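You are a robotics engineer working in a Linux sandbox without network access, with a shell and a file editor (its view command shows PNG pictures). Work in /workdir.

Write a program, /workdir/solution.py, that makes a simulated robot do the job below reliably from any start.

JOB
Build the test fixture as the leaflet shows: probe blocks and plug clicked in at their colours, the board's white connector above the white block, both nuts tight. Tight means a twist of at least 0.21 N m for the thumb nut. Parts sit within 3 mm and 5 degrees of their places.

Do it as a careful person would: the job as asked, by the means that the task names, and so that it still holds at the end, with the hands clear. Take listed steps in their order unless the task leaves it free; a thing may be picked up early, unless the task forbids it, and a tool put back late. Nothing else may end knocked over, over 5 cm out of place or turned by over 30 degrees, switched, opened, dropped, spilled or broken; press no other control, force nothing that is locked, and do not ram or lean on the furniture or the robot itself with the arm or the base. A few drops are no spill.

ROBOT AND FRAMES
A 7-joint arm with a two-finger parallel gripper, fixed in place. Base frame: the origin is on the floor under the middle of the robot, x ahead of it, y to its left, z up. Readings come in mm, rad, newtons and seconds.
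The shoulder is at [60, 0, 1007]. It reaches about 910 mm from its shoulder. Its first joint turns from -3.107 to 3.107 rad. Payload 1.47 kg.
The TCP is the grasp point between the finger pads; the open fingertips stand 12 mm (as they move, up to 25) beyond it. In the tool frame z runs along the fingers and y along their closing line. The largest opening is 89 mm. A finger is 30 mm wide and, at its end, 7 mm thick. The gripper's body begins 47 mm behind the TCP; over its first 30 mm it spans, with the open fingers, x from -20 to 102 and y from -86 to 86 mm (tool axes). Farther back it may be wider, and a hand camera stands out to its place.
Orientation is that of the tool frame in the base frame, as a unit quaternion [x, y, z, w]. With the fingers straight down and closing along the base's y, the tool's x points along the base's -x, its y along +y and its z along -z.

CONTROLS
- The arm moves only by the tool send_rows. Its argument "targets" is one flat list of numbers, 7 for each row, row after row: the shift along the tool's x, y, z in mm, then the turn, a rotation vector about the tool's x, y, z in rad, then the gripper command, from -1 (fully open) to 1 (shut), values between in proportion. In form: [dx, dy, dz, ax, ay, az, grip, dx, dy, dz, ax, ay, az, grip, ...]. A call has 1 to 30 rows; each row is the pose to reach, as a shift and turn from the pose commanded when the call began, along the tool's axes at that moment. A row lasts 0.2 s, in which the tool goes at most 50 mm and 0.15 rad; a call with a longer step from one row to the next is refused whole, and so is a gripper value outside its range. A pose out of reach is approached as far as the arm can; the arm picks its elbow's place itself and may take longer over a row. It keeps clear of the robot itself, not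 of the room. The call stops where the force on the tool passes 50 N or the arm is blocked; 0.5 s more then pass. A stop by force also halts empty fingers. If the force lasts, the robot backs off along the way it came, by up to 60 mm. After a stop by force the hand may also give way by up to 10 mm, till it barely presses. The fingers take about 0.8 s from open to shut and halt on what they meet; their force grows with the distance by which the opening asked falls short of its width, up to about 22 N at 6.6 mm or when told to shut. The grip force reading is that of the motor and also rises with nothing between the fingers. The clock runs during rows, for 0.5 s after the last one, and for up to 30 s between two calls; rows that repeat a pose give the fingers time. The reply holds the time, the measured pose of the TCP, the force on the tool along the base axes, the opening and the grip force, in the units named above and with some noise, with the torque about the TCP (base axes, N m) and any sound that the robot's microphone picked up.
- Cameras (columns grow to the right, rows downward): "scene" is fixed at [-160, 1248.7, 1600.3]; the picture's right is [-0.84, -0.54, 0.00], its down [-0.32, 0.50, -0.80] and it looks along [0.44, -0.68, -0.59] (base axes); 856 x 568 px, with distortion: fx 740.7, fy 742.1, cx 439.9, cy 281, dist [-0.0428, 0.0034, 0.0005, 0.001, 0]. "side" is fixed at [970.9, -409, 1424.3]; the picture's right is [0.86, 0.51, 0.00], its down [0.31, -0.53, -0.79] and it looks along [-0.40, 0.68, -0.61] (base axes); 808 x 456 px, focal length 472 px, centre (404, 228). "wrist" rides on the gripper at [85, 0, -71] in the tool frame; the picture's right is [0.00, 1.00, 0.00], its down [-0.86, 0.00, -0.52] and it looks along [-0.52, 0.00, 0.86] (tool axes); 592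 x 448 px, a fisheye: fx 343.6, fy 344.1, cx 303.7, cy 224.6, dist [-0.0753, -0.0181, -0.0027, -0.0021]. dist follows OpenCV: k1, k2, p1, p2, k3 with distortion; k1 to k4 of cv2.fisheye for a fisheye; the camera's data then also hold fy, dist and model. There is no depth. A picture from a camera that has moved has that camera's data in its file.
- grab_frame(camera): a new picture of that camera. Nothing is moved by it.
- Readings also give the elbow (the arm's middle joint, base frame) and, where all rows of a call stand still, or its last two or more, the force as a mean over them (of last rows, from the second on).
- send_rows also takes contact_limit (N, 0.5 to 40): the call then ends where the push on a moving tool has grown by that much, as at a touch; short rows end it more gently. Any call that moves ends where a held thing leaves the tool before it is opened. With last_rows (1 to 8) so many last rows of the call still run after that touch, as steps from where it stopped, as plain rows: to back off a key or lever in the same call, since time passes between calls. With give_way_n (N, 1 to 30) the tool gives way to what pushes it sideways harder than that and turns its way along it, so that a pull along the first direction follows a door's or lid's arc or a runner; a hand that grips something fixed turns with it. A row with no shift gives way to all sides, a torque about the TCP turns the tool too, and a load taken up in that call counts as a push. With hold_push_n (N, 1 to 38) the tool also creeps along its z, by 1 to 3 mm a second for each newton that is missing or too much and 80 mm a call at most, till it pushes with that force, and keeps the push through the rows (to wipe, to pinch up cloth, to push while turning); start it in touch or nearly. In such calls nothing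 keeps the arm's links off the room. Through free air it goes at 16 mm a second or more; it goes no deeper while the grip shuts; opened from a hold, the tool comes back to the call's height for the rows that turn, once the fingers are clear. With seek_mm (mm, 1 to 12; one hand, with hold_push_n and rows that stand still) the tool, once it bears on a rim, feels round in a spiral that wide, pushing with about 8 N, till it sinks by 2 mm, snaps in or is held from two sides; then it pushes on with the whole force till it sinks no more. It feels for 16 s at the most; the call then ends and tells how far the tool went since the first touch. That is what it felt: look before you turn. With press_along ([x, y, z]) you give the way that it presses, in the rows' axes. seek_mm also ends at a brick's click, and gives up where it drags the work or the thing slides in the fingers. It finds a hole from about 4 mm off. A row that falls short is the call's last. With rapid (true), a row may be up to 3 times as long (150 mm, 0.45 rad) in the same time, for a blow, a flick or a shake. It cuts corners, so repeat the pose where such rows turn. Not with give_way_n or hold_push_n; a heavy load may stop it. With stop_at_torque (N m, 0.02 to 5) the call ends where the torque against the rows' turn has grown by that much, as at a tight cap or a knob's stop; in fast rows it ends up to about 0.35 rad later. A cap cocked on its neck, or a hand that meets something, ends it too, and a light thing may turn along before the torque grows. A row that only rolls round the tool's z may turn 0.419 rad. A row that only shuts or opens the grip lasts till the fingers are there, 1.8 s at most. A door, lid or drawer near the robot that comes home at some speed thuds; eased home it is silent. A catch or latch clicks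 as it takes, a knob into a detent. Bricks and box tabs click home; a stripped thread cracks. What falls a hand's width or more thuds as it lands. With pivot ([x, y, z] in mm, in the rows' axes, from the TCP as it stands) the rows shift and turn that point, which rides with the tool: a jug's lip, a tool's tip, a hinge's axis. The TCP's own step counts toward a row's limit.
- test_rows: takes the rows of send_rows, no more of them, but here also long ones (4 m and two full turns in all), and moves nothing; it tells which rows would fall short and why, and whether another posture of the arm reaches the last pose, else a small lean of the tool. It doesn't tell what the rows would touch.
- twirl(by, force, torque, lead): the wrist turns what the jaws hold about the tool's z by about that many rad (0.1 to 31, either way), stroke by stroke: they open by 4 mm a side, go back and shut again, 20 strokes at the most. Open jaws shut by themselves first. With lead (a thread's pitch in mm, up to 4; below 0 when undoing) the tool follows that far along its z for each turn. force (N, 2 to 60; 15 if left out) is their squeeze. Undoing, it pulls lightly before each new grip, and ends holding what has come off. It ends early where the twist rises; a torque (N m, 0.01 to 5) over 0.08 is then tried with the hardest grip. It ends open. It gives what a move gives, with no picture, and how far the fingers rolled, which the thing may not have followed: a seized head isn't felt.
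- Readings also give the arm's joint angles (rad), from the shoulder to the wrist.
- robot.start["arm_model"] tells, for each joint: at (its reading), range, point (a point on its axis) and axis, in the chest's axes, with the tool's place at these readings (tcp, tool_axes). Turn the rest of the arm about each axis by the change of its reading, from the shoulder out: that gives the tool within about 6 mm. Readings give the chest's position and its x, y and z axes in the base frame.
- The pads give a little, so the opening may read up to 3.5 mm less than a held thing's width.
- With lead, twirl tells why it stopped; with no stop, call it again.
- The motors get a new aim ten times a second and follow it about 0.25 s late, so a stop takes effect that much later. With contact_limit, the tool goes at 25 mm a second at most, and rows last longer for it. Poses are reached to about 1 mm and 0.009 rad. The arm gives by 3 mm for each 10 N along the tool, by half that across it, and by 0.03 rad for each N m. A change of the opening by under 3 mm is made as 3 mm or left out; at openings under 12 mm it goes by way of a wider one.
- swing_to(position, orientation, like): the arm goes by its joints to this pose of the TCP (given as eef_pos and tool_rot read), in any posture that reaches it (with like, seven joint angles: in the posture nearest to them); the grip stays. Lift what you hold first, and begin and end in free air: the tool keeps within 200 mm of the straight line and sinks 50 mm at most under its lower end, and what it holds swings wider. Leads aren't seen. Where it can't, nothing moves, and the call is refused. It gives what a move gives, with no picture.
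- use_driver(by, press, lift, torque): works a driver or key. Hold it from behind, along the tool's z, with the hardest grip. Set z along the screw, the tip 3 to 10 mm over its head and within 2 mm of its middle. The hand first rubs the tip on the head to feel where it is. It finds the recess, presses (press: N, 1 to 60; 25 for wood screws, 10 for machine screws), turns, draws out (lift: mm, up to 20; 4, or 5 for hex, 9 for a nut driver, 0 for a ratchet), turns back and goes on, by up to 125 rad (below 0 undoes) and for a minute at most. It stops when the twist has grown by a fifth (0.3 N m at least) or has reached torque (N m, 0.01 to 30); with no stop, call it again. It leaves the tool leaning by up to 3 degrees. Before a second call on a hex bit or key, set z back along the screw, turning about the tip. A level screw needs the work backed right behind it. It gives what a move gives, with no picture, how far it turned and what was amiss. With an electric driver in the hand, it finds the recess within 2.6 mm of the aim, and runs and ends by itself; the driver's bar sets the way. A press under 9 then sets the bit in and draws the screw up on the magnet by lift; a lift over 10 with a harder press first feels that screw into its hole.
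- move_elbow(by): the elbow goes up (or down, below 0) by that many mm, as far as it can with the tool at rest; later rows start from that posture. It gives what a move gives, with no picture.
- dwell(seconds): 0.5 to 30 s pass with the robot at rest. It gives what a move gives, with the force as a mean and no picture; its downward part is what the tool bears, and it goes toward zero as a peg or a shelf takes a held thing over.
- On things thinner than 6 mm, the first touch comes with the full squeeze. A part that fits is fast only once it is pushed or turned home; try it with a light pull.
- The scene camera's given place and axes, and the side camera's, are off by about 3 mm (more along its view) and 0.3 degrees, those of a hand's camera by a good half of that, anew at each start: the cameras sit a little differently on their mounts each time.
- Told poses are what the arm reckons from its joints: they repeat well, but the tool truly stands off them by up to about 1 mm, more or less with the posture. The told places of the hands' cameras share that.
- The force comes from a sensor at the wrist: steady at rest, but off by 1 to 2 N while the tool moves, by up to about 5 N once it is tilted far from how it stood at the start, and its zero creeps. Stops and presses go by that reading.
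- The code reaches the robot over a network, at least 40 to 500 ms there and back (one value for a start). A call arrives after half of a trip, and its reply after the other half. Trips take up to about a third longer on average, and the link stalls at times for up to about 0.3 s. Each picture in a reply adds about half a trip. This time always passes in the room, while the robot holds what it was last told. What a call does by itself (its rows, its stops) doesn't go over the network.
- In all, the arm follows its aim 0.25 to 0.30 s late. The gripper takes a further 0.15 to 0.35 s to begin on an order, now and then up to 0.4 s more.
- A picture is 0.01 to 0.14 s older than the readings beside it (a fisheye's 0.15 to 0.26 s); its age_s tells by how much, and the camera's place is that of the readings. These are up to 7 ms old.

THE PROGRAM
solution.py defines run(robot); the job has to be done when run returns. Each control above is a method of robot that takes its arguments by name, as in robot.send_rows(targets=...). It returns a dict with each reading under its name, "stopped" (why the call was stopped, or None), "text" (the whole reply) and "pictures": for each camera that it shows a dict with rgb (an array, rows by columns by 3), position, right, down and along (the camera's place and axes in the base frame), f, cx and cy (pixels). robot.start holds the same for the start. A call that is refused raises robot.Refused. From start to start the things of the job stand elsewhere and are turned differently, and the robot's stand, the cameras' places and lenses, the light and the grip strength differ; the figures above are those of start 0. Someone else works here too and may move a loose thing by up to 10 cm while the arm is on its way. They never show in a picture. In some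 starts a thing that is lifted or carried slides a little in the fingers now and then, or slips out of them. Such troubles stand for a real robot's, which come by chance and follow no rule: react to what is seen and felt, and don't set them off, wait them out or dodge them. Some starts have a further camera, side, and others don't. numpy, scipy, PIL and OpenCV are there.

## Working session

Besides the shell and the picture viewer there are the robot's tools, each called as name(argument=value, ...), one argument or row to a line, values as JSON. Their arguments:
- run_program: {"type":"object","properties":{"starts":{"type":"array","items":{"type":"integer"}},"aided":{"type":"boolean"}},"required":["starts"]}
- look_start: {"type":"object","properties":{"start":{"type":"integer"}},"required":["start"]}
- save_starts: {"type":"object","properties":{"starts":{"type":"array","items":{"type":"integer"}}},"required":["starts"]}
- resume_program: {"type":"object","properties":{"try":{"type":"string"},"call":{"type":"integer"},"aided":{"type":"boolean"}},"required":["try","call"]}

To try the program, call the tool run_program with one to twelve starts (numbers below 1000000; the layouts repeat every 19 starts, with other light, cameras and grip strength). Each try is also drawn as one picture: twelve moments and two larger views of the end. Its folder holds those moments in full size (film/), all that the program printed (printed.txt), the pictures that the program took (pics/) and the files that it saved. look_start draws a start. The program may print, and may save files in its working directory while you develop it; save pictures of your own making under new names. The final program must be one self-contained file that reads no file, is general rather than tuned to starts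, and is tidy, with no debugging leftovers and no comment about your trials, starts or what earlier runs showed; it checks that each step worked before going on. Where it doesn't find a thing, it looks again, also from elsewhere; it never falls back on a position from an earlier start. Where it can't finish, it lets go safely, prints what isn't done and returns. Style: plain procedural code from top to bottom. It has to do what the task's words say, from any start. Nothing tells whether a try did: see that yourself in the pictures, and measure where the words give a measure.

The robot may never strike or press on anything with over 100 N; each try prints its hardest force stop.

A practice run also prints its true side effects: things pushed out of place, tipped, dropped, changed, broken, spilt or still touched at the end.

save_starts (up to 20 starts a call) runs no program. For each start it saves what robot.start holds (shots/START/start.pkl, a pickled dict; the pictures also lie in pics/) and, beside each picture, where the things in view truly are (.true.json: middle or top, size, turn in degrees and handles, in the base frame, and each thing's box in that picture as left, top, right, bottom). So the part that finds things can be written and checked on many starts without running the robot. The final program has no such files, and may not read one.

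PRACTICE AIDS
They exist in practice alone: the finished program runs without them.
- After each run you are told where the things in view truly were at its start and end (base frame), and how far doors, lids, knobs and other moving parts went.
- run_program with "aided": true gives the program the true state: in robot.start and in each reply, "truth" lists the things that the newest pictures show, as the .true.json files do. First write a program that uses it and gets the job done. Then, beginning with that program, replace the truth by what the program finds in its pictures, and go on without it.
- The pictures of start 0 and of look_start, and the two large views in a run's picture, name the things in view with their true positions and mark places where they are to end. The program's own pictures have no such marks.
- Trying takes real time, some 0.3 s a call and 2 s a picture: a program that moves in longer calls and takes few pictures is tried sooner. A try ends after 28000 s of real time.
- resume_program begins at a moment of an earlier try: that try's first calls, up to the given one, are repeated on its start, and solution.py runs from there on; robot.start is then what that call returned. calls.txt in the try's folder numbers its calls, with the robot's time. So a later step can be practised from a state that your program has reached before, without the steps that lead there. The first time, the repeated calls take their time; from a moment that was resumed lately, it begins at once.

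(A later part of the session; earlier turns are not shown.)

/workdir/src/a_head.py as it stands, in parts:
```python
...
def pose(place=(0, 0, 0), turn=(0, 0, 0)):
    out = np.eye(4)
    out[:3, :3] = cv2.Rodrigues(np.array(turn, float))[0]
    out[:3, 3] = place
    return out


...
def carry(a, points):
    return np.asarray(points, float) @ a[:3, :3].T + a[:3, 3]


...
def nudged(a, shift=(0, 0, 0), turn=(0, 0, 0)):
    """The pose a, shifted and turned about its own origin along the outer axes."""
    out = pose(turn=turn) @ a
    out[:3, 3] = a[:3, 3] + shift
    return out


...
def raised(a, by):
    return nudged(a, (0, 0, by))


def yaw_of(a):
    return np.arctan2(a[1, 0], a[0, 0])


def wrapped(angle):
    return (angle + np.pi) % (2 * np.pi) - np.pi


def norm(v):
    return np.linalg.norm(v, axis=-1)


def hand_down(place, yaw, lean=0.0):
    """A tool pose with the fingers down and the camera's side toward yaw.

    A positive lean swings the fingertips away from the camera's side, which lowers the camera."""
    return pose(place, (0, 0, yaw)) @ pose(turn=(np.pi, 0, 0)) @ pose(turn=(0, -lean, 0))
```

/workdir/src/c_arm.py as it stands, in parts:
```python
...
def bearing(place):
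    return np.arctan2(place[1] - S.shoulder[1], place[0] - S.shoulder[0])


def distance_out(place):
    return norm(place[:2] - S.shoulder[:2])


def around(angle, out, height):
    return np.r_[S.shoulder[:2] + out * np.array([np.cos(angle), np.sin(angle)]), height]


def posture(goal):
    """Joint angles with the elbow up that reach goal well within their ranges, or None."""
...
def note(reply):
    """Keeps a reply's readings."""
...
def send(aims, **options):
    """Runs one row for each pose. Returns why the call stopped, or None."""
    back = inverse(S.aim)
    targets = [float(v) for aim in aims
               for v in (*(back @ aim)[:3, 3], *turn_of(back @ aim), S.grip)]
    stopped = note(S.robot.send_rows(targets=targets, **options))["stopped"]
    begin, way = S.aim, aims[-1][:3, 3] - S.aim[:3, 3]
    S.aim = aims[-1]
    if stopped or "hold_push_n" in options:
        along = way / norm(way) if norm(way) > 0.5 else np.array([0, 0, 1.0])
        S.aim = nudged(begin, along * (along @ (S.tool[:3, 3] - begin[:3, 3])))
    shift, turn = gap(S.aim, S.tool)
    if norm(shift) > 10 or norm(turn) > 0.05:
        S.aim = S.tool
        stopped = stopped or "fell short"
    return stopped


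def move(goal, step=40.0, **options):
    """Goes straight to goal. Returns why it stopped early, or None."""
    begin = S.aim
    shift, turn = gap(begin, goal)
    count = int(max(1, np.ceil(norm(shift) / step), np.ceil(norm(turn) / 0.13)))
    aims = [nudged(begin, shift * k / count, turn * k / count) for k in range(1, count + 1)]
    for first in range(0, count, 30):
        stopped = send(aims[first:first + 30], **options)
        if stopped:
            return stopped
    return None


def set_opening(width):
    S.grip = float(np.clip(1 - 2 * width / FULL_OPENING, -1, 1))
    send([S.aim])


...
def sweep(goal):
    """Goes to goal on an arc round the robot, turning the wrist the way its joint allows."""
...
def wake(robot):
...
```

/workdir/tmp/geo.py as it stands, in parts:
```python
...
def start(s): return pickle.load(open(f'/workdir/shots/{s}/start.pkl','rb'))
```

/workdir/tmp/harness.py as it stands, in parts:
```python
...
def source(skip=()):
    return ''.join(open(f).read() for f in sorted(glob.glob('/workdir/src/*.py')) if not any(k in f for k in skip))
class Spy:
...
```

View /workdir/tmp/v.png

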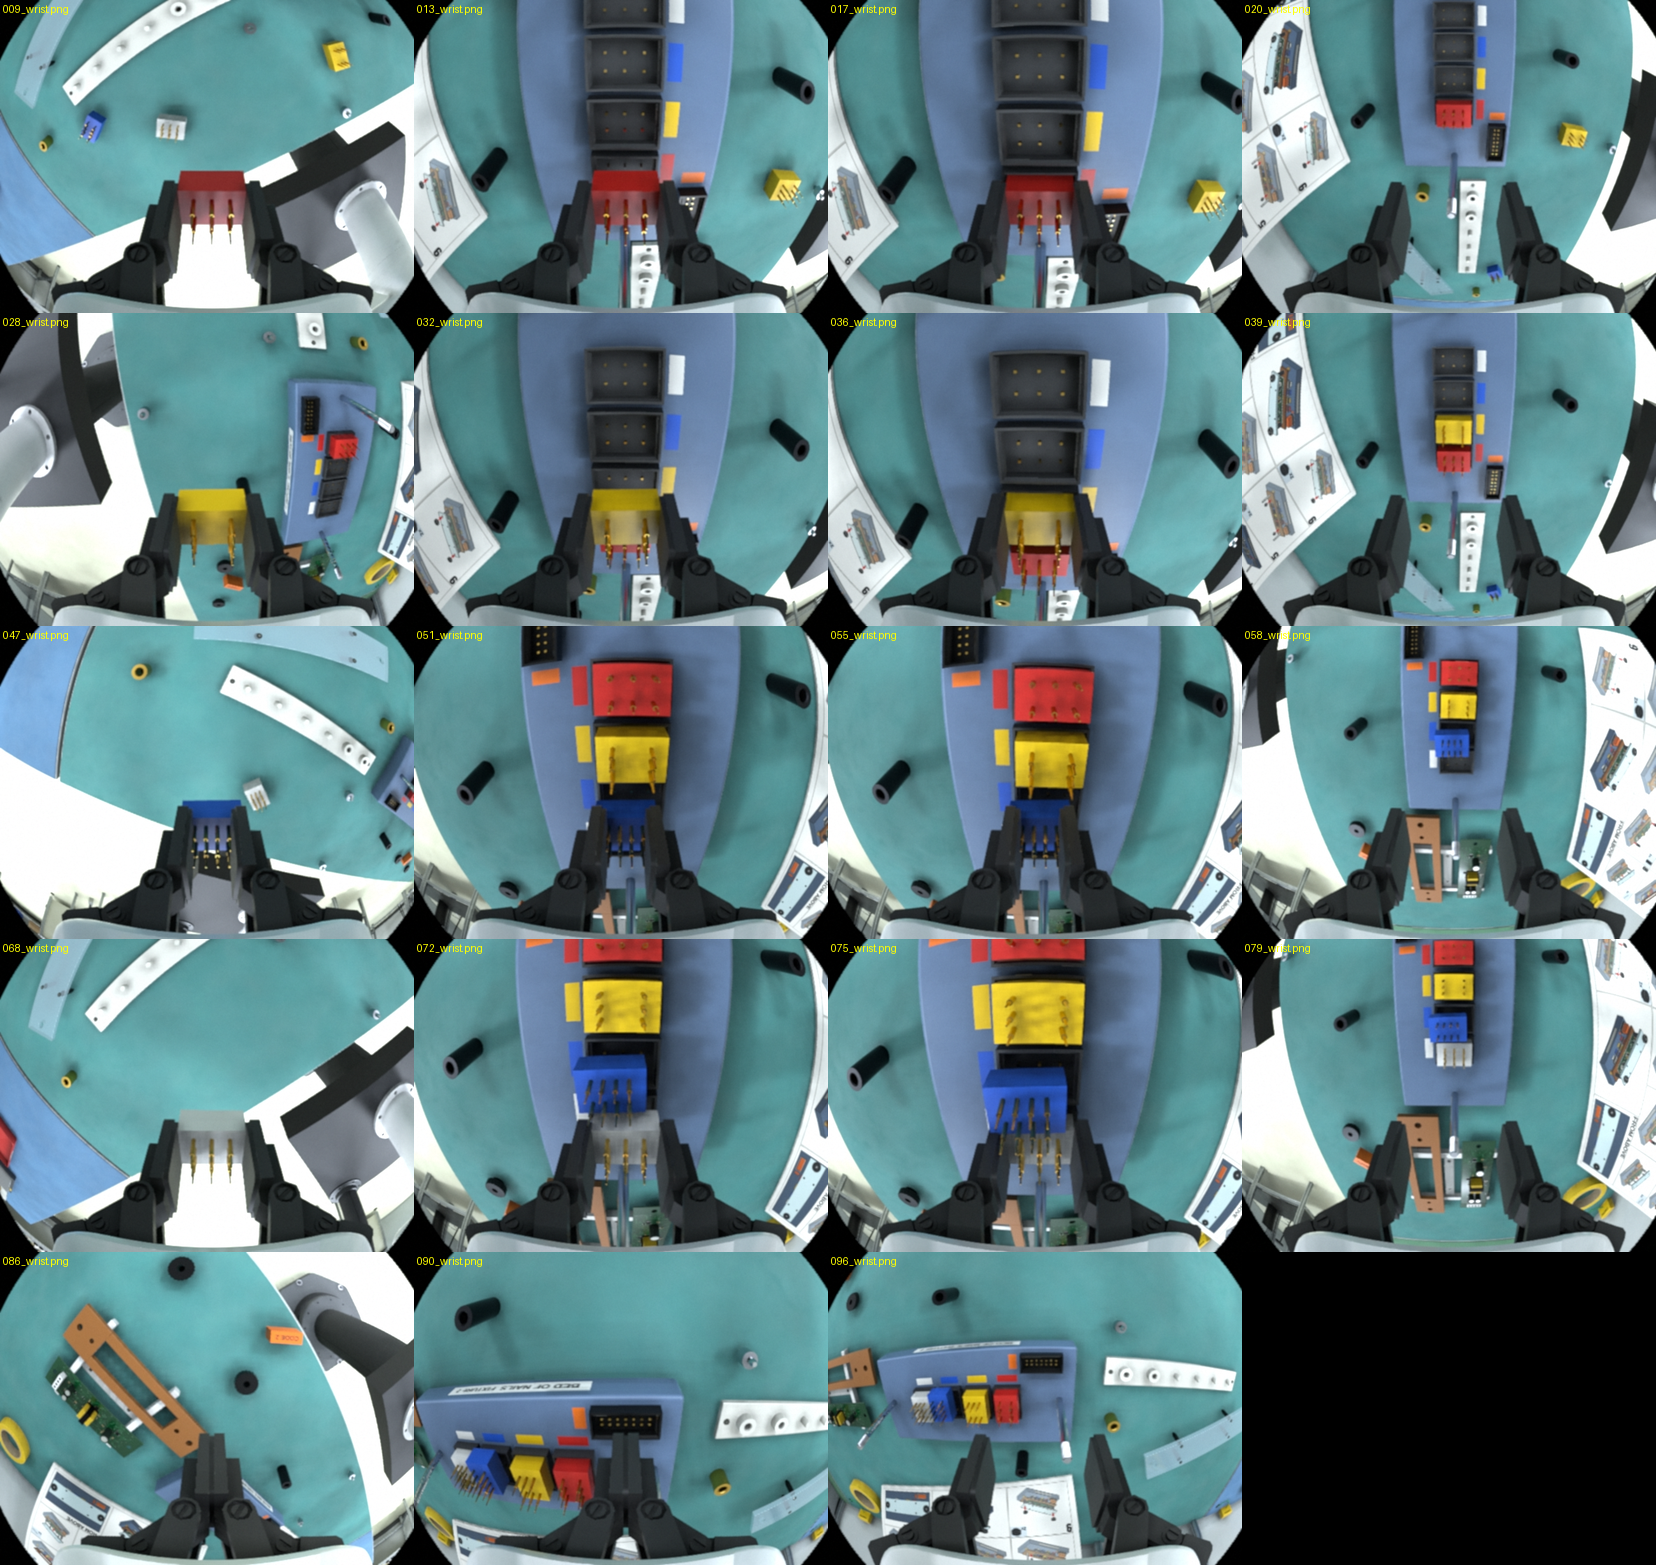

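View /workdir/runs/012_start6/film.png

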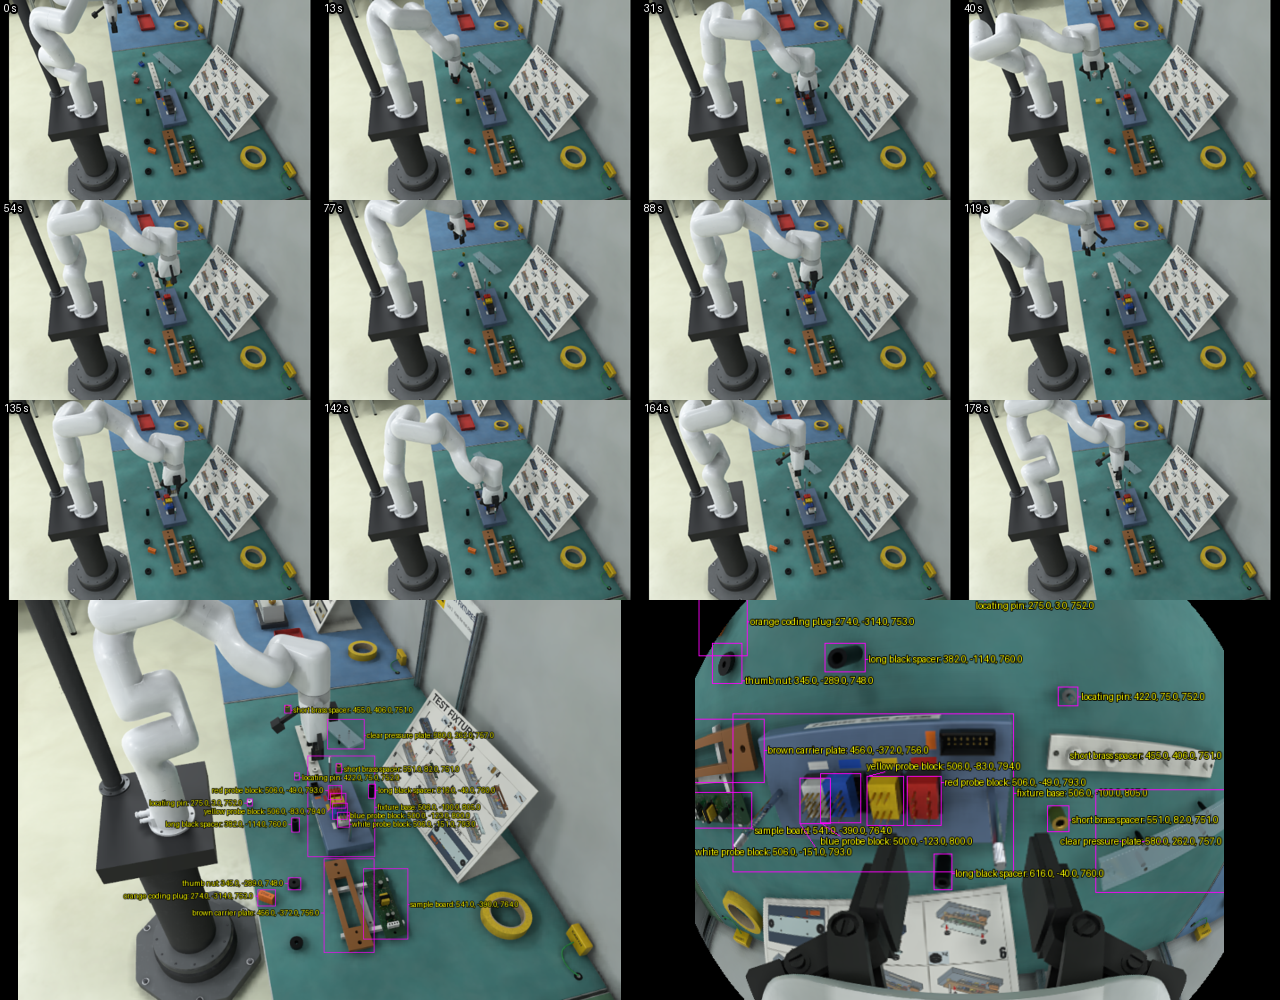

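```bash
cd /workdir; python3 - <<'EOF'
s=open('src/c_arm.py').read()
old=s[s.index('    begin, way = S.aim, aims[-1]'):s.index('def move(goal')]
new='''    begin, way = S.aim, aims[-1][:3, 3] - S.aim[:3, 3]
    S.aim = aims[-1]
    if stopped and "row's line" in stopped and norm(way) > 0.1:
        share = way @ (S.tool[:3, 3] - begin[:3, 3]) / (way @ way)
        S.aim = nudged(begin, share * way, share * gap(begin, S.aim)[1])
    elif stopped or "hold_push_n" in options or "give_way_n" in options:
        S.aim = S.tool
    shift, turn = gap(S.aim, S.tool)
    if norm(shift) > 10 or norm(turn) > 0.05:
        S.aim = S.tool
        stopped = stopped or "fell short"
    return stopped


def settle(goal, within=0.4):
    """Brings the measured pose close to goal, in free air."""
    for _ in range(3):
        shift, turn = gap(S.tool, goal)
        if norm(shift) < within and norm(turn) < 0.012 * within:
            break
        send([nudged(S.aim, 0.8 * shift, 0.6 * turn)])
    S.aim = goal if norm(gap(S.tool, goal)[0]) < 3 else S.tool


'''
open('src/c_arm.py','w').write(s.replace(old,new))
EOF
cat > tmp/proto.py <<'EOF'
def tip(w): return 25.2-(53-np.sqrt(53**2-((w-20)/2)**2))
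def tp(t,z=None):
    c=np.array(t['centre'],float)
    if z is not None: c[2]=z
    return pose(c,(0,0,np.radians(t['yaw'])))
def rep(tag):
    r=S.reply; print(tag,np.round(S.tool[:3,3],1),'F',np.round(S.force,1),'w',S.width,'|',(r['stopped'] or '')[:70], r.get('heard'), r.get('the tool went since the first touch'))
def snap(tag): S.robot.tag=tag; S.robot.grab_frame(camera='wrist')
def best(opts):
    c=[]
    for o in opts:
        j=posture(o)
        if j is not None: c.append((abs(j[6]),o))
    return min(c,key=lambda x:x[0])[1] if c else opts[0]
def relook(t):
    c=np.array(t['centre'],float); a=bearing(c)
    sweep(hand_down(around(a,np.clip(distance_out(c),290,660),945),a)); snap('look '+t['name'])
    return min([u for u in S.robot.truth if u['name']==t['name']] or [t],key=lambda u:norm(np.array(u['centre'])-c))
def pick(g,w,z=945):
    a=g.copy(); a[2,3]=z
    S.grip=1-2*min(89,w+16)/89; sweep(a); 
    move(raised(g,25)); settle(raised(g,25)); st=move(g,contact_limit=8)
    S.grip=1; send([S.aim]); rep('grip '+str(st))
    held=S.tool.copy(); move(a); return held
def over(goal,h,tag):
    a=goal.copy(); a[2,3]=max(945,goal[2,3]+h+10)
    sweep(a); move(raised(goal,h)); settle(raised(goal,h),0.3); rep('over '+tag); snap('over '+tag)
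def leave(w,tag):
    set_opening(w); a=S.aim.copy(); a[2,3]=945; move(a); snap('done '+tag)
EOF
cat > solution.py <<'EOF'
import sys; sys.path.insert(0,'/workdir/tmp')
from harness import *
exec(source()); exec(open('/workdir/tmp/proto.py').read())
def run(robot):
    robot=Spy(robot); wake(robot); S.table=740; S.mount_error=np.eye(4); T=list(robot.truth); S.robot=robot
    def th(n): return [t for t in T if n in t['name']]
    note(robot.move_elbow(by=250)); pi=np.pi
    B=tp(th('base')[0],772); by=yaw_of(B)
    t=relook(th('plug')[0]); c=np.array(t['centre']); c[2]=740+14+tip(38); y=np.radians(t['yaw'])+np.pi/2
    g=hand_down(c,y+(pi if distance_out(np.array(th('base')[0]['centre']))<480 else 0)); pick(g,38); snap('held plug')
    goal=hand_down(carry(B,[-88,-46,16+tip(38)]),by-np.pi/2); over(goal,16,'plug')
    st=move(raised(goal,-3),step=2,contact_limit=4); rep('touch'); 
    st=send([S.aim]*5,hold_push_n=25,seek_mm=4); rep('push'); leave(50,'plug')
    for n,x in (('red',-51),('yellow',-17),('blue',17),('white',51)):
        t=relook(th(n+' probe')[0]); c=np.array(t['centre']); c[2]=740+12+tip(34); y=np.radians(t['yaw'])
        pick(best([hand_down(c,y),hand_down(c,y+np.pi)]),34); snap('held '+n)
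        goal=hand_down(carry(B,[x,0,14+tip(34)]),by+(0 if x<0 else np.pi)); over(goal,16,n)
        st=move(raised(goal,-3),step=2,contact_limit=4); rep('touch'); 
        st=send([S.aim]*5,hold_push_n=25,seek_mm=4); rep('push'); leave(48,n)
    def round_pick(t,tips,w):
        t=relook(t); c=np.array(t['centre']); c[2]=t['foot_top_z'][0]+tips+tip(w); pick(hand_down(c,bearing(c)),w,990 if w==18 else 945); snap('held '+t['name'])
    def side(x,z): 
        p=carry(B,[x,0,0]); p[2]=z; return best([hand_down(p,by),hand_down(p,by+pi)])
    for t,x in zip(th('brass'),(-108,108)):
        round_pick(t,12,18); goal=side(x,870+12+25); over(goal,6,'brass')
        move(raised(goal,-10),step=2,contact_limit=3); rep('touch')
        if S.reply['stopped']: send([S.aim]*5,hold_push_n=8,seek_mm=4); rep('seek')
        a=S.aim.copy(); a[2,3]=828; move(a,step=5,contact_limit=6); rep('down'); snap('low'); set_opening(30); rep('let go'); leave(34,'brass')
    def plate_pick(t,w,tips,off,yaws):
        t=relook(t); P=tp(t,t['foot_top_z'][0]+tips+tip(w)); g=best([P@hand_down((-off*np.cos(k),0,0),k) for k in yaws]); pick(g,w,960); snap('held '+t['name']); return wrapped(yaw_of(g)-yaw_of(P))
    plate_pick(th('carrier')[0],56,-1,10,(0,pi))
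    goal=best([B@hand_down((-10*np.cos(k),0,98-1+tip(56)),k) for k in (0,pi)]); over(goal,6,'carrier')
    move(raised(goal,-12),step=2,contact_limit=3); rep('touch')
    if S.reply['stopped']: send([S.aim]*5,hold_push_n=8,seek_mm=4); rep('seek')
    a=S.aim.copy(); a[2,3]=794-1+tip(56)-2; move(a,step=4,contact_limit=6); rep('down'); leave(70,'carrier')
    for t,x in zip(th('pin'),(-82,82)):
        round_pick(t,9,14); goal=side(x,802+9+25); over(goal,5,'pin')
        move(raised(goal,-10),step=2,contact_limit=3); rep('touch')
        send([S.aim]*5,hold_push_n=12,seek_mm=4); rep('seek'); leave(26,'pin')
    k=plate_pick(th('board')[0],50,-2,0,(0,pi))
    goal=B@hand_down((0,0,40-2+tip(50)),k); over(goal,14,'board')
    move(raised(goal,-2),step=2,contact_limit=3); rep('touch')
    send([S.aim]*5,hold_push_n=8,seek_mm=4); rep('seek'); leave(64,'board')
    for t,x in zip(th('black'),(-108,108)):
        round_pick(t,22,18); goal=side(x,870+22+25); over(goal,6,'black')
        move(raised(goal,-10),step=2,contact_limit=3); rep('touch')
        if S.reply['stopped']: send([S.aim]*5,hold_push_n=8,seek_mm=4); rep('seek')
        a=S.aim.copy(); a[2,3]=802+22+25-2; move(a,step=4,contact_limit=4); rep('down'); leave(34,'black')
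    plate_pick(th('clear')[0],56,26,0,(0,pi))
    goal=best([B@hand_down((0,0,98-2+tip(56)),k) for k in (0,pi)]); over(goal,6,'clear')
    move(raised(goal,-12),step=2,contact_limit=3); rep('touch')
    if S.reply['stopped']: send([S.aim]*5,hold_push_n=8,seek_mm=4); rep('seek')
    a=S.aim.copy(); a[2,3]=842-2+tip(56)-2; move(a,step=3,contact_limit=5); rep('down'); leave(70,'clear')
    nuts=th('nut'); print(len(nuts))
    round_pick(nuts[0],3,30); goal=side(-108,870+3+25); over(goal,6,'nut')
    move(raised(goal,-12),step=2,contact_limit=3); rep('touch'); print('calls',robot.n)
EOF
```

```text
(no output)
```

run_program(
  starts=[6,17],
  aided=true,
)

```text
start 6: the program ran to its end; ended at 612 s after 341 calls; force stops 0; side effects: fx nut0 is still touched; picture: runs/013_start6/film.png
truly, at the start (base frame, mm): fixture base middle [506.0, -100.0, 805.0], turned -90.0 degrees; brown carrier plate middle [456.0, -372.0, 756.0], turned -90.0 degrees; sample board middle [541.0, -390.0, 764.0], turned -90.0 degrees; clear pressure plate middle [580.0, 262.0, 757.0], turned -68.0 degrees; short brass spacer middle [455.0, 406.0, 751.0], turned 107.0 degrees; long black spacer middle [382.0, -114.0, 760.0], turned 123.0 degrees; locating pin middle [275.0, 3.0, 752.0], turned -24.0 degrees; short brass spacer middle [551.0, 82.0, 751.0], turned 0.0 degrees; long black spacer middle [616.0, -40.0, 760.0], turned -86.0 degrees; locating pin middle [422.0, 75.0, 752.0], turned 24.0 degrees; red probe block middle [366.0, 155.0, 759.0], turned 150.0 degrees; yellow probe block middle [351.0, -13.0, 759.0], turned 84.0 degrees; blue probe block middle [422.0, 307.0, 759.0], turned 25.0 degrees; white probe block middle [363.0, 213.0,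 759.0], turned -38.0 degrees; orange coding plug middle [358.0, -345.0, 753.0], turned -37.0 degrees; thumb nut middle [345.0, -289.0, 748.0], turned 145.0 degrees
truly, at the end (base frame, mm): fixture base middle [506.0, -100.0, 805.0], turned -90.0 degrees; brown carrier plate middle [506.0, -100.0, 798.0], turned -90.0 degrees; sample board middle [507.0, -99.0, 824.0], turned -90.0 degrees; clear pressure plate middle [506.0, -101.0, 833.0], turned 90.0 degrees; short brass spacer middle [506.0, 8.0, 783.0], turned 152.0 degrees; long black spacer middle [506.0, 7.0, 822.0], turned -127.0 degrees; short brass spacer middle [506.0, -208.0, 783.0], turned -109.0 degrees; long black spacer middle [506.0, -209.0, 822.0], turned -172.0 degrees; red probe block middle [506.0, -49.0, 793.0], turned 90.0 degrees; yellow probe block middle [506.0, -83.0, 793.0], turned -90.0 degrees; blue probe block middle [506.0, -117.0, 793.0], turned 90.0 degrees; white probe block middle [506.0, -151.0, 793.0], turned 90.0 degrees; orange coding plug middle [460.0, -12.0, 787.0], turned -90.0 degrees; thumb nut middle [506.0, 8.0, 866.0], turned -78.0 degrees; thumb nut middle [320.0, -445.0, 748.0], turned 61.0 degrees; leaflet middle [792.0, -152.0, 873.0], turned -79.0 degrees
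stopped in row 17: the force on the tool changed by as much as was ask None None
grip None [275.1   2.7 774.3] F [ 0.2 -0.2  0.1] w 13.7 |  None None
over pin [506.4 -17.7 841.5] F [-0.1  0.1  0. ] w 13.7 |  None None
touch [506.7 -17.7 834.6] F [0.1 0.1 0.3] w 13.7 | stopped in row 6: the force on the tool changed by as much as was aske None None
seek [504.1 -18.4 828.4] F [-0.9  0.4  7.7] w 13.7 | stopped in row 5: it sank and bears again, or is held from two sides;  None [-3.0, -0.6, -0.3]
grip None [421.7  75.  774.5] F [ 0.4 -0.3  0.1] w 13.7 |  None None
over pin [ 505.5 -181.7  840.4] F [ 0.1  0.  -0.3] w 13.7 |  None None
touch [ 506.4 -182.   835. ] F [0.  0.4 0.1] w 13.7 | stopped in row 5: the force on the tool changed by as much as was aske None None
seek [ 507.5 -178.9  828.4] F [0.2 0.7 7.5] w 13.3 |  None [1.6, 2.7, -0.4]
grip None [ 540.5 -390.1  772.8] F [0.2 0.4 0.1] w 50.0 |  None None
over board [506.  -99.5 847.5] F [ 0.  -0.1 -0.8] w 50.0 |  None None
touch [506.8 -99.4 832.7] F [0.1 0.4 0.4] w 50.0 | stopped in row 8: the force on the tool changed by as much as was aske None None
seek [502.6 -97.7 834.1] F [-0.8 -0.6  7.1] w 50.0 | stopped in row 5: it sank and bears again, or is held from two sides;  None [-4.9, 2.1, 1.5]
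grip None [ 382.1 -114.4  787. ] F [0.2 0.  0.1] w 17.6 |  None None
over black [506.3   7.8 923.5] F [ 0.4 -0.4  0. ] w 17.6 |  None None
touch [506.2   8.1 906.5] F [ 0.1 -0.3 -0.1] w 17.6 |  None None
down [506.5   8.  848.7] F [-0.1 -0.1  0.6] w 17.6 | stopped in row 15: the force on the tool changed by as much as was ask None None
grip None [616.2 -40.1 787.3] F [-0.1  0.3  0.6] w 17.6 |  None None
over black [ 505.1 -208.3  923.8] F [-0.3  0.1 -0.2] w 17.6 |  None None
touch [ 505.4 -208.1  907.3] F [ 1.6  0.8 -0.1] w 17.6 |  None None
down [ 506.  -208.1  849.4] F [1.1 0.5 1. ] w 17.6 | stopped in row 15: the force on the tool changed by as much as was ask None None
grip None [579.7 262.7 788.2] F [0.1 0.1 0.2] w 56.2 |  None None
over clear [ 506.2 -100.1  896.1] F [ 0.3 -0.1 -1.3] w 56.2 |  None None
touch [506.1 -99.8 877.5] F [-0.3  0.1 -1. ] w 56.2 |  None None
down [506.7 -99.8 864. ] F [0.1 0.  0.5] w 56.2 | stopped in row 6: the force on the tool changed by as much as was aske None None
1
grip None [ 344.3 -289.4  767.9] F [-0.   0.   0.3] w 29.5 |  None None
over nut [505.7   9.  904.2] F [ 0.   0.  -0.1] w 29.5 |  None None
touch [505.7   8.1 885.9] F [ 0.5 -1.   0.2] w 29.5 |  None None
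calls 341

start 17: the program crashed; ended at 475 s after 300 calls; force stops 0; side effects: none; picture: runs/013_start17/film.png
truly, at the start (base frame, mm): fixture base middle [529.0, 219.0, 805.0], turned -138.0 degrees; brown carrier plate middle [661.0, 42.0, 756.0], turned -46.0 degrees; sample board middle [729.0, 107.0, 764.0], turned -45.0 degrees; clear pressure plate middle [391.0, 645.0, 757.0], turned -49.0 degrees; short brass spacer middle [420.0, 270.0, 751.0], turned -132.0 degrees; long black spacer middle [189.0, 290.0, 760.0], turned 46.0 degrees; locating pin middle [220.0, 628.0, 752.0], turned -115.0 degrees; short brass spacer middle [199.0, 676.0, 751.0], turned -113.0 degrees; long black spacer middle [405.0, 480.0, 760.0], turned 7.0 degrees; locating pin middle [124.0, 482.0, 752.0], turned 0.0 degrees; red probe block middle [239.0, 408.0, 759.0], turned 78.0 degrees; yellow probe block middle [326.0, 329.0, 759.0], turned -46.0 degrees; blue probe block middle [168.0, 433.0, 759.0], turned 134.0 degrees; white probe block middle [264.0, 288.0, 759.0], turned 170.0 degrees; orange coding plug middle [486.0, 15.0, 753.0], turned 41.0 degrees; thumb nut middle [568.0, -29.0, 748.0], turned 148.0 degrees
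truly, at the end (base frame, mm): fixture base middle [529.0, 219.0, 805.0], turned -138.0 degrees; brown carrier plate middle [529.0, 219.0, 798.0], turned 42.0 degrees; sample board middle [529.0, 219.0, 824.0], turned -138.0 degrees; clear pressure plate middle [391.0, 645.0, 757.0], turned -49.0 degrees; short brass spacer middle [610.0, 292.0, 783.0], turned -112.0 degrees; long black spacer middle [609.0, 291.0, 822.0], turned 18.0 degrees; locating pin middle [590.0, 274.0, 807.0], turned -150.0 degrees; short brass spacer middle [449.0, 146.0, 783.0], turned -162.0 degrees; long black spacer middle [448.0, 147.0, 822.0], turned -5.0 degrees; locating pin middle [468.0, 164.0, 807.0], turned -38.0 degrees; red probe block middle [567.0, 253.0, 793.0], turned -138.0 degrees; yellow probe block middle [542.0, 231.0, 793.0], turned 42.0 degrees; blue probe block middle [516.0, 208.0, 793.0], turned 42.0 degrees; white probe block middle [491.0, 185.0, 793.0], turned -138.0 degrees; orange coding plug middle [563.0, 312.0, 787.0], turned 42.0 degrees; thumb nut middle [568.0, -29.0, 748.0], turned 148.0 degrees
 13.1 | stopped in row 8: the force on the tool changed by as much as was aske None None
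seek [588.8 272.8 827.4] F [-0.9 -0.7  7.4] w 13.1 | stopped in row 5: it sank and bears again, or is held from two sides;  None [-2.0, -1.9, -0.6]
grip None [123.6 482.4 774. ] F [ 0.2 -0.2 -0.1] w 13.6 |  None None
over pin [468.  164.1 841.7] F [ 0.1  0.  -0.4] w 13.6 |  None None
touch [467.5 164.3 828.5] F [-0.2  0.   0. ] w 13.6 | stopped in row 8: the force on the tool changed by as much as was aske None None
seek [466.4 163.5 827.5] F [-0.7  0.5  7.3] w 13.1 |  None [-1.8, -1.0, -0.8]
grip None [728.9 107.6 772.7] F [ 0.2 -0.1 -0.2] w 49.9 |  None None
over board [528.6 219.1 847.3] F [ 0.1 -0.2 -1.2] w 49.9 |  None None
touch [529.5 219.4 832.8] F [ 0.2  0.  -0.1] w 49.9 | stopped in row 8: the force on the tool changed by as much as was aske None None
seek [528.6 216.  833. ] F [-0.4  1.1  6.9] w 49.9 |  None [-1.2, -3.5, 0.4]
grip None [189.7 289.9 787.9] F [ 0.2 -0.  -0.5] w 16.8 |  None None
over black [609.6 291.3 922.3] F [ 0.1 -0.2 -0.7] w 16.8 |  None None
touch [609.5 291.4 907.1] F [ 0.  -0.1 -0.7] w 16.8 |  None None
down [609.2 291.5 852.4] F [-0.7  0.3 -0.7] w 16.8 | stopped in row 15: the force on the tool changed by as much as was ask None None
grip None [405.6 480.5 787.5] F [ 0.  -0.  -0.2] w 17.9 |  None None
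over black [448.5 147.9 924. ] F [ 0.5 -0.5 -0.4] w 17.9 |  None None
touch [448.5 147.5 907.7] F [ 0.3 -0.6 -0.2] w 17.9 |  None None
down [448.8 147.3 849.5] F [ 0.7 -0.3 -0.1] w 17.9 | stopped in row 15: the force on the tool changed by as much as was ask None None
Traceback (most recent call last):
  File "solution.py", line 49, in run
    plate_pick(th('clear')[0],56,26,0,(0,pi))
    ~~~~~~~~~~^^^^^^^^^^^^^^^^^^^^^^^^^^^^^^^
  File "solution.py", line 30, in plate_pick
    t=relook(t); P=tp(t,t['foot_top_z'][0]+tips+tip(w)); g=best([P@hand_down((-off*np.cos(k),0,0),k) for k in yaws]); pick(g,w,960); snap('held '+t['name']); return wrapped(yaw_of(g)-yaw_of(P))
                                                                                                                      ~~~~^^^^^^^^^
  File "<string>", line 21, in pick
  File "<string>", line 243, in sweep
<run_path>.Trouble: the arm stopped on its way: fell short
```

```bash
cd /workdir; grep -vE "^grip" runs/013_start6/printed.txt | head -42 | cut -c1-150; echo; grep -vE "^grip" runs/013_start17/printed.txt | head -30 | cut -c1-150; tail -5 runs/013_start6/calls.txt | cut -c1-200
```

```text
over plug [459.3 -12.  828.4] F [-0.2 -0.4  0.2] w 38.2 |  None None
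touch [460.  -11.9 818.7] F [-0.4 -0.2  1.5] w 38.2 | stopped in row 8: the force on the tool changed by as much as was aske None None
push [460.1 -11.6 811.4] F [-2.3  0.2 10.3] w 38.2 | stopped in row 5: it sank and bears again, or is held from two sides;  snap [0.1, 0.4, -6.3]
over red [506.  -49.2 826.5] F [ 0.   0.  -0.3] w 33.8 |  None None
touch [506.1 -48.  813.1] F [ 0.3  0.7 -0.2] w 33.8 | stopped in row 9: the force on the tool changed by as much as was aske None None
push [505.7 -48.2 811.8] F [-0.8  1.5  8.2] w 33.8 | stopped in row 5: it sank and bears again, or is held from two sides;  snap [-0.9, 0.0, -1.1]
over yellow [506.2 -83.3 825.8] F [ 0.1 -0.3 -0.3] w 33.8 |  None None
touch [506.5 -82.  812.4] F [0.  0.3 0.3] w 33.8 | stopped in row 10: the force on the tool changed by as much as was ask None None
push [505.9 -82.1 811.1] F [-0.2  2.7  8.1] w 33.8 | stopped in row 5: it sank and bears again, or is held from two sides;  snap [-0.7, 0.2, -1.2]
over blue [ 505.3 -116.9  826.3] F [ 0.  -0.1  0.2] w 33.8 |  None None
touch [ 506.5 -116.3  815.3] F [-0.2  1.7  1.2] w 33.8 | stopped in row 9: the force on the tool changed by as much as was aske None None
push [ 506.3 -116.   810.9] F [-1.8  2.3  9.1] w 33.8 | stopped in row 5: it sank and bears again, or is held from two sides;  snap [-0.4, 0.3, -4.0]
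over white [ 505.8 -151.4  826.1] F [ 0.1 -0.2 -0.4] w 33.8 |  None None
touch [ 506.1 -150.5  815.2] F [1.  0.2 0. ] w 33.8 | stopped in row 8: the force on the tool changed by as much as was aske None None
push [ 505.9 -150.5  811. ] F [-0.8  1.   7.8] w 33.8 | stopped in row 5: it sank and bears again, or is held from two sides;  snap [-0.8, 0.2, -1.1]
over brass [506.1   8.3 913. ] F [ 0.2 -0.2 -0.5] w 16.9 |  None None
touch [505.9   7.8 896.7] F [ 0.4  0.5 -0.2] w 16.9 |  None None
down [505.9   8.  827.8] F [ 0.6  0.2 -0.3] w 16.9 |  None None
let go [505.9   8.  828.1] F [ 0.3 -0.2  0. ] w 29.9 |  None None
over brass [ 506.1 -208.2  912.7] F [ 0.3 -0.1  0. ] w 17.6 |  None None
touch [ 506.2 -207.9  906.4] F [0.2 1.4 0.2] w 17.6 | stopped in row 6: the force on the tool changed by as much as was aske None None
seek [ 506.5 -206.9  825.6] F [0.6 4.1 1.1] w 17.6 |  None None
down [ 506.3 -207.   827.3] F [ 1.7  4.3 -1. ] w 17.6 |  None None
let go [ 506.3 -207.   827.3] F [0.3 0.5 0.2] w 29.5 |  None None
over carrier [505.1 -90.1 895.2] F [-0.3 -0.2 -1.5] w 56.2 |  None None
touch [505.6 -90.2 878.6] F [ 0.  -0.2 -0.9] w 56.2 |  None None
down [506.  -90.3 815.9] F [-0.3 -0.4  0.6] w 56.2 | stopped in row 17: the force on the tool changed by as much as was ask None None
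over pin [506.4 -17.7 841.5] F [-0.1  0.1  0. ] w 13.7 |  None None
touch [506.7 -17.7 834.6] F [0.1 0.1 0.3] w 13.7 | stopped in row 6: the force on the tool changed by as much as was aske None None
seek [504.1 -18.4 828.4] F [-0.9  0.4  7.7] w 13.7 | stopped in row 5: it sank and bears again, or is held from two sides;  None [-3.0, -0.6, -0.3]
over pin [ 505.5 -181.7  840.4] F [ 0.1  0.  -0.3] w 13.7 |  None None
touch [ 506.4 -182.   835. ] F [0.  0.4 0.1] w 13.7 | stopped in row 5: the force on the tool changed by as much as was aske None None
seek [ 507.5 -178.9  828.4] F [0.2 0.7 7.5] w 13.3 |  None [1.6, 2.7, -0.4]
over board [506.  -99.5 847.5] F [ 0.  -0.1 -0.8] w 50.0 |  None None
touch [506.8 -99.4 832.7] F [0.1 0.4 0.4] w 50.0 | stopped in row 8: the force on the tool changed by as much as was aske None None
seek [502.6 -97.7 834.1] F [-0.8 -0.6  7.1] w 50.0 | stopped in row 5: it sank and bears again, or is held from two sides;  None [-4.9, 2.1, 1.5]
over black [506.3   7.8 923.5] F [ 0.4 -0.4  0. ] w 17.6 |  None None
touch [506.2   8.1 906.5] F [ 0.1 -0.3 -0.1] w 17.6 |  None None
down [506.5   8.  848.7] F [-0.1 -0.1  0.6] w 17.6 | stopped in row 15: the force on the tool changed by as much as was ask None None
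over black [ 505.1 -208.3  923.8] F [-0.3  0.1 -0.2] w 17.6 |  None None
touch [ 505.4 -208.1  907.3] F [ 1.6  0.8 -0.1] w 17.6 |  None None
down [ 506.  -208.1  849.4] F [1.1 0.5 1. ] w 17.6 | stopped in row 15: the force on the tool changed by as much as was ask None None

over plug [563.4 312.7 828.7] F [-0.1  0.  -0.1] w 38.1 |  None None
touch [563.  312.9 819.6] F [-0.5 -0.4  0.4] w 38.1 | stopped in row 8: the force on the tool changed by as much as was aske None None
push [563.2 312.8 811.8] F [-3.4 -1.4 10.8] w 38.1 | stopped in row 5: it sank and bears again, or is held from two sides;  snap [-0.3, 0.0, -7.6]
over red [566.5 252.3 826. ] F [ 0.4 -0.2  0.1] w 33.9 |  None None
touch [566.6 253.1 812.1] F [0.  0.  0.7] w 33.9 | stopped in row 10: the force on the tool changed by as much as was ask None None
push [565.9 252.8 810.5] F [-1.8  0.1  8. ] w 33.9 | stopped in row 5: it sank and bears again, or is held from two sides;  snap [-1.0, -0.8, -1.2]
over yellow [542.5 230.7 827.2] F [ 0.4 -0.1  0.3] w 33.9 |  None None
touch [542.2 230.3 815.9] F [ 0.  -0.3  0.1] w 33.9 | stopped in row 8: the force on the tool changed by as much as was aske None None
push [540.9 230.3 810.6] F [-3.1 -1.2  9.9] w 33.9 | stopped in row 5: it sank and bears again, or is held from two sides;  snap [-1.2, 0.1, -5.2]
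over blue [516.5 207.4 826.8] F [ 0.2 -0.3  0.1] w 33.9 |  None None
touch [516.1 207.8 811.8] F [ 0.2 -0.1  0.3] w 33.9 | stopped in row 10: the force on the tool changed by as much as was ask None None
push [515.6 207.3 810. ] F [-1.4 -0.3  8.1] w 33.9 | stopped in row 5: it sank and bears again, or is held from two sides;  snap [-0.8, -0.6, -1.5]
over white [490.6 185.2 825.7] F [-0.1  0.  -0.1] w 33.9 |  None None
touch [491.6 184.9 815.9] F [-0.5 -0.1  0.1] w 33.9 | stopped in row 8: the force on the tool changed by as much as was aske None None
push [490.6 185.1 811.5] F [-3.  -0.9  9. ] w 33.9 | stopped in row 5: it sank and bears again, or is held from two sides;  snap [-0.9, -0.1, -4.3]
over brass [608.6 291.2 912.2] F [ 0.2 -0.4 -0.3] w 17.6 |  None None
touch [608.9 291.4 896.5] F [ 0.2  0.1 -0.3] w 17.6 |  None None
down [608.4 291.2 827.7] F [ 0.5  0.2 -0.5] w 17.6 |  None None
let go [608.4 291.2 827.7] F [ 0.2  0.  -0.2] w 29.6 |  None None
over brass [448.  147.2 912.3] F [ 0.1  0.  -0.3] w 17.6 |  None None
touch [448.2 146.7 896.9] F [ 0.3 -0.2 -0.2] w 17.6 |  None None
down [448.1 146.6 827.1] F [ 0.3 -0.2 -0.3] w 17.6 |  None None
let go [448.1 146.6 827.2] F [ 0.3 -0.2 -0.1] w 29.6 |  None None
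over carrier [521.5 213.1 896.5] F [ 0.1 -0.1 -0.9] w 56.0 |  None None
touch [521.4 212.5 890.6] F [ 0.1 -0.4 -1.6] w 56.0 | stopped in row 5: the force on the tool changed by as much as was aske None None
seek [521.  211.7 814.3] F [-0.1 -0.1  2.9] w 56.0 | stopped in row 5: it sank and bears again, or is held from two sides;  None [-0.7, -1.3, -0.3]
down [521.2 211.8 814.2] F [-0.4 -0.7  2.1] w 56.0 |  None None
over pin [590.6 274.4 841.7] F [ 0.1 -0.2 -0.4] w 13.1 |  None None
touch [590.4 274.5 828.4] F [-0.2 -0.3  0.1] w 13.1 | stopped in row 8: the force on the tool changed by as much as was aske None None
seek [588.8 272.8 827.4] F [-0.9 -0.7  7.4] w 13.1 | stopped in row 5: it sank and bears again, or is held from two sides;  None [-2.0, -1.9, -0.6]
337 606.8 s send_rows
338 608.0 s send_rows
339 609.1 s send_rows
340 609.4 s grab_frame
341 612.3 s send_rows
```

View /workdir/runs/013_start6/film.png

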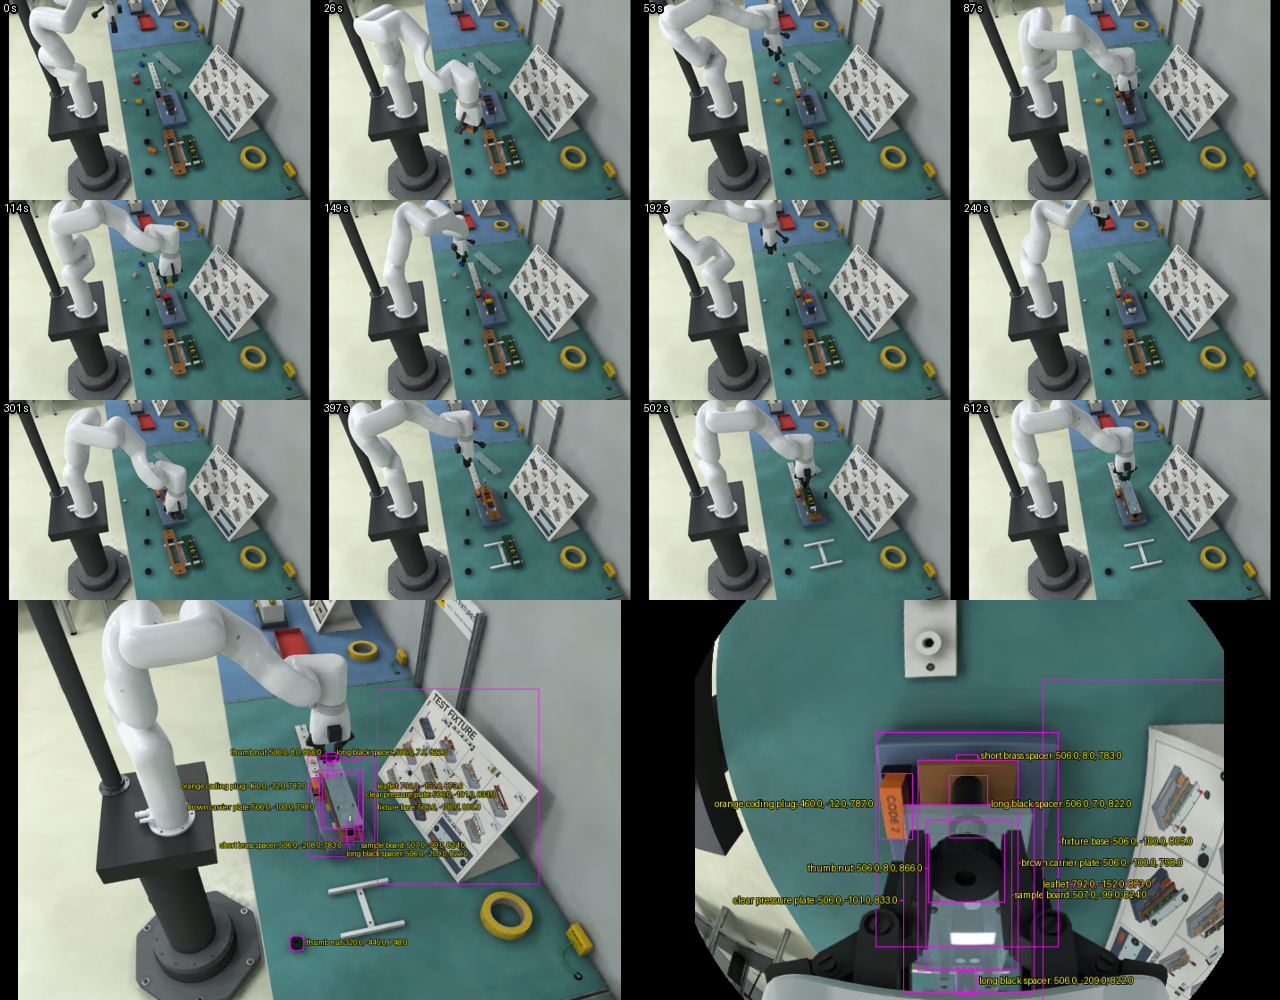

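```bash
cd /workdir
cp solution.py tmp/aided_all.py
cat > solution.py <<'EOF'
import sys; sys.path.insert(0,'/workdir/tmp')
from harness import *
exec(source()); exec(open('/workdir/tmp/proto.py').read())
def run(robot):
    robot=Spy(robot); S.robot=robot; print(list(robot.start.keys()))
    note(robot.start); S.aim=S.tool; S.grip=1
    move(raised(S.aim,-14),step=1.5,contact_limit=3); rep('touch')
    snap('a'); print([ (t['name'],t['centre'],t['yaw'],t['tilt']) for t in robot.truth if 'nut' in t['name'] or 'clear' in t['name']])
    for k in range(4):
        note(robot.twirl(by=31,force=15,torque=0.3,lead=1.25)); print(S.reply['text'])
        snap('a'); print([ (t['name'],t['centre'],t['yaw'],t['tilt']) for t in robot.truth if 'nut' in t['name'] or 'clear' in t['name']])
        if 'tight' in S.reply['text'] or 'twist' in S.reply['text']: break
    S.aim=S.tool; S.grip=0
    move(raised(S.aim,60)); snap('b')
EOF
```

```text
(no output)
```

resume_program(
  try="013_start6",
  call=341,
  aided=true,
)

```text
start 6: the program ran to its end; ended at 772 s after 10 calls; force stops 0; side effects: none; picture: runs/014_start6/film.png
truly, at the start (base frame, mm): fixture base middle [506.0, -100.0, 805.0], turned -90.0 degrees; brown carrier plate middle [456.0, -372.0, 756.0], turned -90.0 degrees; sample board middle [541.0, -390.0, 764.0], turned -90.0 degrees; clear pressure plate middle [580.0, 262.0, 757.0], turned -68.0 degrees; short brass spacer middle [455.0, 406.0, 751.0], turned 107.0 degrees; long black spacer middle [382.0, -114.0, 760.0], turned 123.0 degrees; locating pin middle [275.0, 3.0, 752.0], turned -24.0 degrees; short brass spacer middle [551.0, 82.0, 751.0], turned 0.0 degrees; long black spacer middle [616.0, -40.0, 760.0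], turned -86.0 degrees; locating pin middle [422.0, 75.0, 752.0], turned 24.0 degrees; red probe block middle [366.0, 155.0, 759.0], turned 150.0 degrees; yellow probe block middle [351.0, -13.0, 759.0], turned 84.0 degrees; blue probe block middle [422.0, 307.0, 759.0], turned 25.0 degrees; white probe block middle [363.0, 213.0, 759.0], turned -38.0 degrees; orange coding plug middle [358.0, -345.0, 753.0], turned -37.0 degrees; thumb nut middle [345.0, -289.0, 748.0], turned 145.0 degrees
truly, at the end (base frame, mm): fixture base middle [506.0, -100.0, 805.0], turned -90.0 degrees; brown carrier plate middle [506.0, -100.0, 798.0], turned -90.0 degrees; sample board middle [507.0, -99.0, 824.0], turned -90.0 degrees; clear pressure plate middle [506.0, -101.0, 833.0], turned 90.0 degrees; short brass spacer middle [506.0, 8.0, 783.0], turned 152.0 degrees; long black spacer middle [506.0, 7.0, 822.0], turned -127.0 degrees; short brass spacer middle [506.0, -208.0, 783.0], turned -109.0 degrees; long black spacer middle [506.0, -209.0, 822.0], turned -172.0 degrees; locating pin middle [506.0, -182.0, 807.0], turned -77.0 degrees; red probe block middle [506.0, -49.0, 793.0], turned 90.0 degrees; yellow probe block middle [506.0, -83.0, 793.0], turned -90.0 degrees; blue probe block middle [506.0, -117.0, 793.0], turned 90.0 degrees; white probe block middle [506.0, -151.0, 793.0], turned 90.0 degrees; orange coding plug middle [460.0, -12.0, 787.0], turned -90.0 degrees; thumb nut middle [506.0, 8.0, 858.0], turned -104.0 degrees; thumb nut middle [320.0, -445.0, 748.0], turned 61.0 degrees
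['stopped', 'text', 'time_s', 'eef_pos', 'tool_rot', 'force', 'ft_torque', 'width', 'gripper_force', 'joint angles', 'elbow', "joints allow a turn about the tool's z of", 'chest position', 'chest axes', 'truth', 'pictures', 'arm_model']
touch [506.1   8.  884.8] F [ 0.2 -0.2  0.1] w 29.2 | stopped in row 3: the force on the tool changed by as much as was aske None None
[('clear pressure plate', [506.0, -101.0, 833.0], 90.0, 0), ('thumb nut', [506.0, 8.0, 865.0], -78.0, 0)]
time_s: 680.8
eef_pos: [505.5, 8.5, 880.5]
tool_rot: [-0.26, 0.966, -0.001, 0.004]
force: [0.2, -0.3, 0.0]
mean force: [-0.07, 0.01, 0.19]
ft_torque: [0.03, 0.02, 0.02]
width: 43.9
gripper_force: 0.1
joint angles: [0.124, 0.03, -0.105, 2.274, 0.005, 0.831, 2.632]
elbow: [121.1, 2.1, 1298.0]
chest position: [0.2, -0.3, 1007.1]
chest axes: [[1.0, 0.0, 0.0], [0.0, 1.0, 0.0], [0.0, 0.0, 1.0]]
fingers rolled: 19.897
strokes: 7
[('clear pressure plate', [506.0, -101.0, 833.0], 90.0, 0), ('thumb nut', [506.0, 8.0, 861.0], -136.0, 0)]
time_s: 743.3
eef_pos: [506.1, 8.7, 878.1]
tool_rot: [-0.259, 0.966, -0.002, -0.007]
force: [0.1, -0.2, 0.3]
mean force: [0.11, -0.18, 0.13]
ft_torque: [0.02, 0.02, 0.02]
width: 43.9
gripper_force: 0.0
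joint angles: [0.077, 0.049, -0.054, 2.255, -0.005, 0.85, 2.644]
elbow: [127.0, 2.0, 1297.0]
chest position: [0.2, -0.3, 1007.1]
chest axes: [[1.0, 0.0, 0.0], [0.0, 1.0, 0.0], [0.0, 0.0, 1.0]]
fingers rolled: 15.708
strokes: 6
[('clear pressure plate', [506.0, -101.0, 833.0], 90.0, 0), ('thumb nut', [506.0, 8.0, 858.0], 45.0, 0)]
time_s: 769.2
eef_pos: [506.1, 8.8, 877.6]
tool_rot: [0.87, -0.493, 0.001, 0.004]
force: [-0.2, 0.1, 0.0]
mean force: [-0.22, 0.06, 0.02]
ft_torque: [-0.02, -0.02, 0.01]
width: 43.9
gripper_force: 0.0
joint angles: [0.04, 0.045, -0.017, 2.262, -0.01, 0.838, 1.061]
elbow: [126.0, 2.0, 1296.8]
chest position: [0.2, -0.3, 1007.1]
chest axes: [[1.0, 0.0, 0.0], [0.0, 1.0, 0.0], [0.0, 0.0, 1.0]]
fingers rolled: 2.321
strokes: 3
stopped: the twist at the wrist rose to the torque asked for
[('clear pressure plate', [506.0, -101.0, 833.0], 90.0, 0), ('thumb nut', [506.0, 8.0, 858.0], -104.0, 0)]
```

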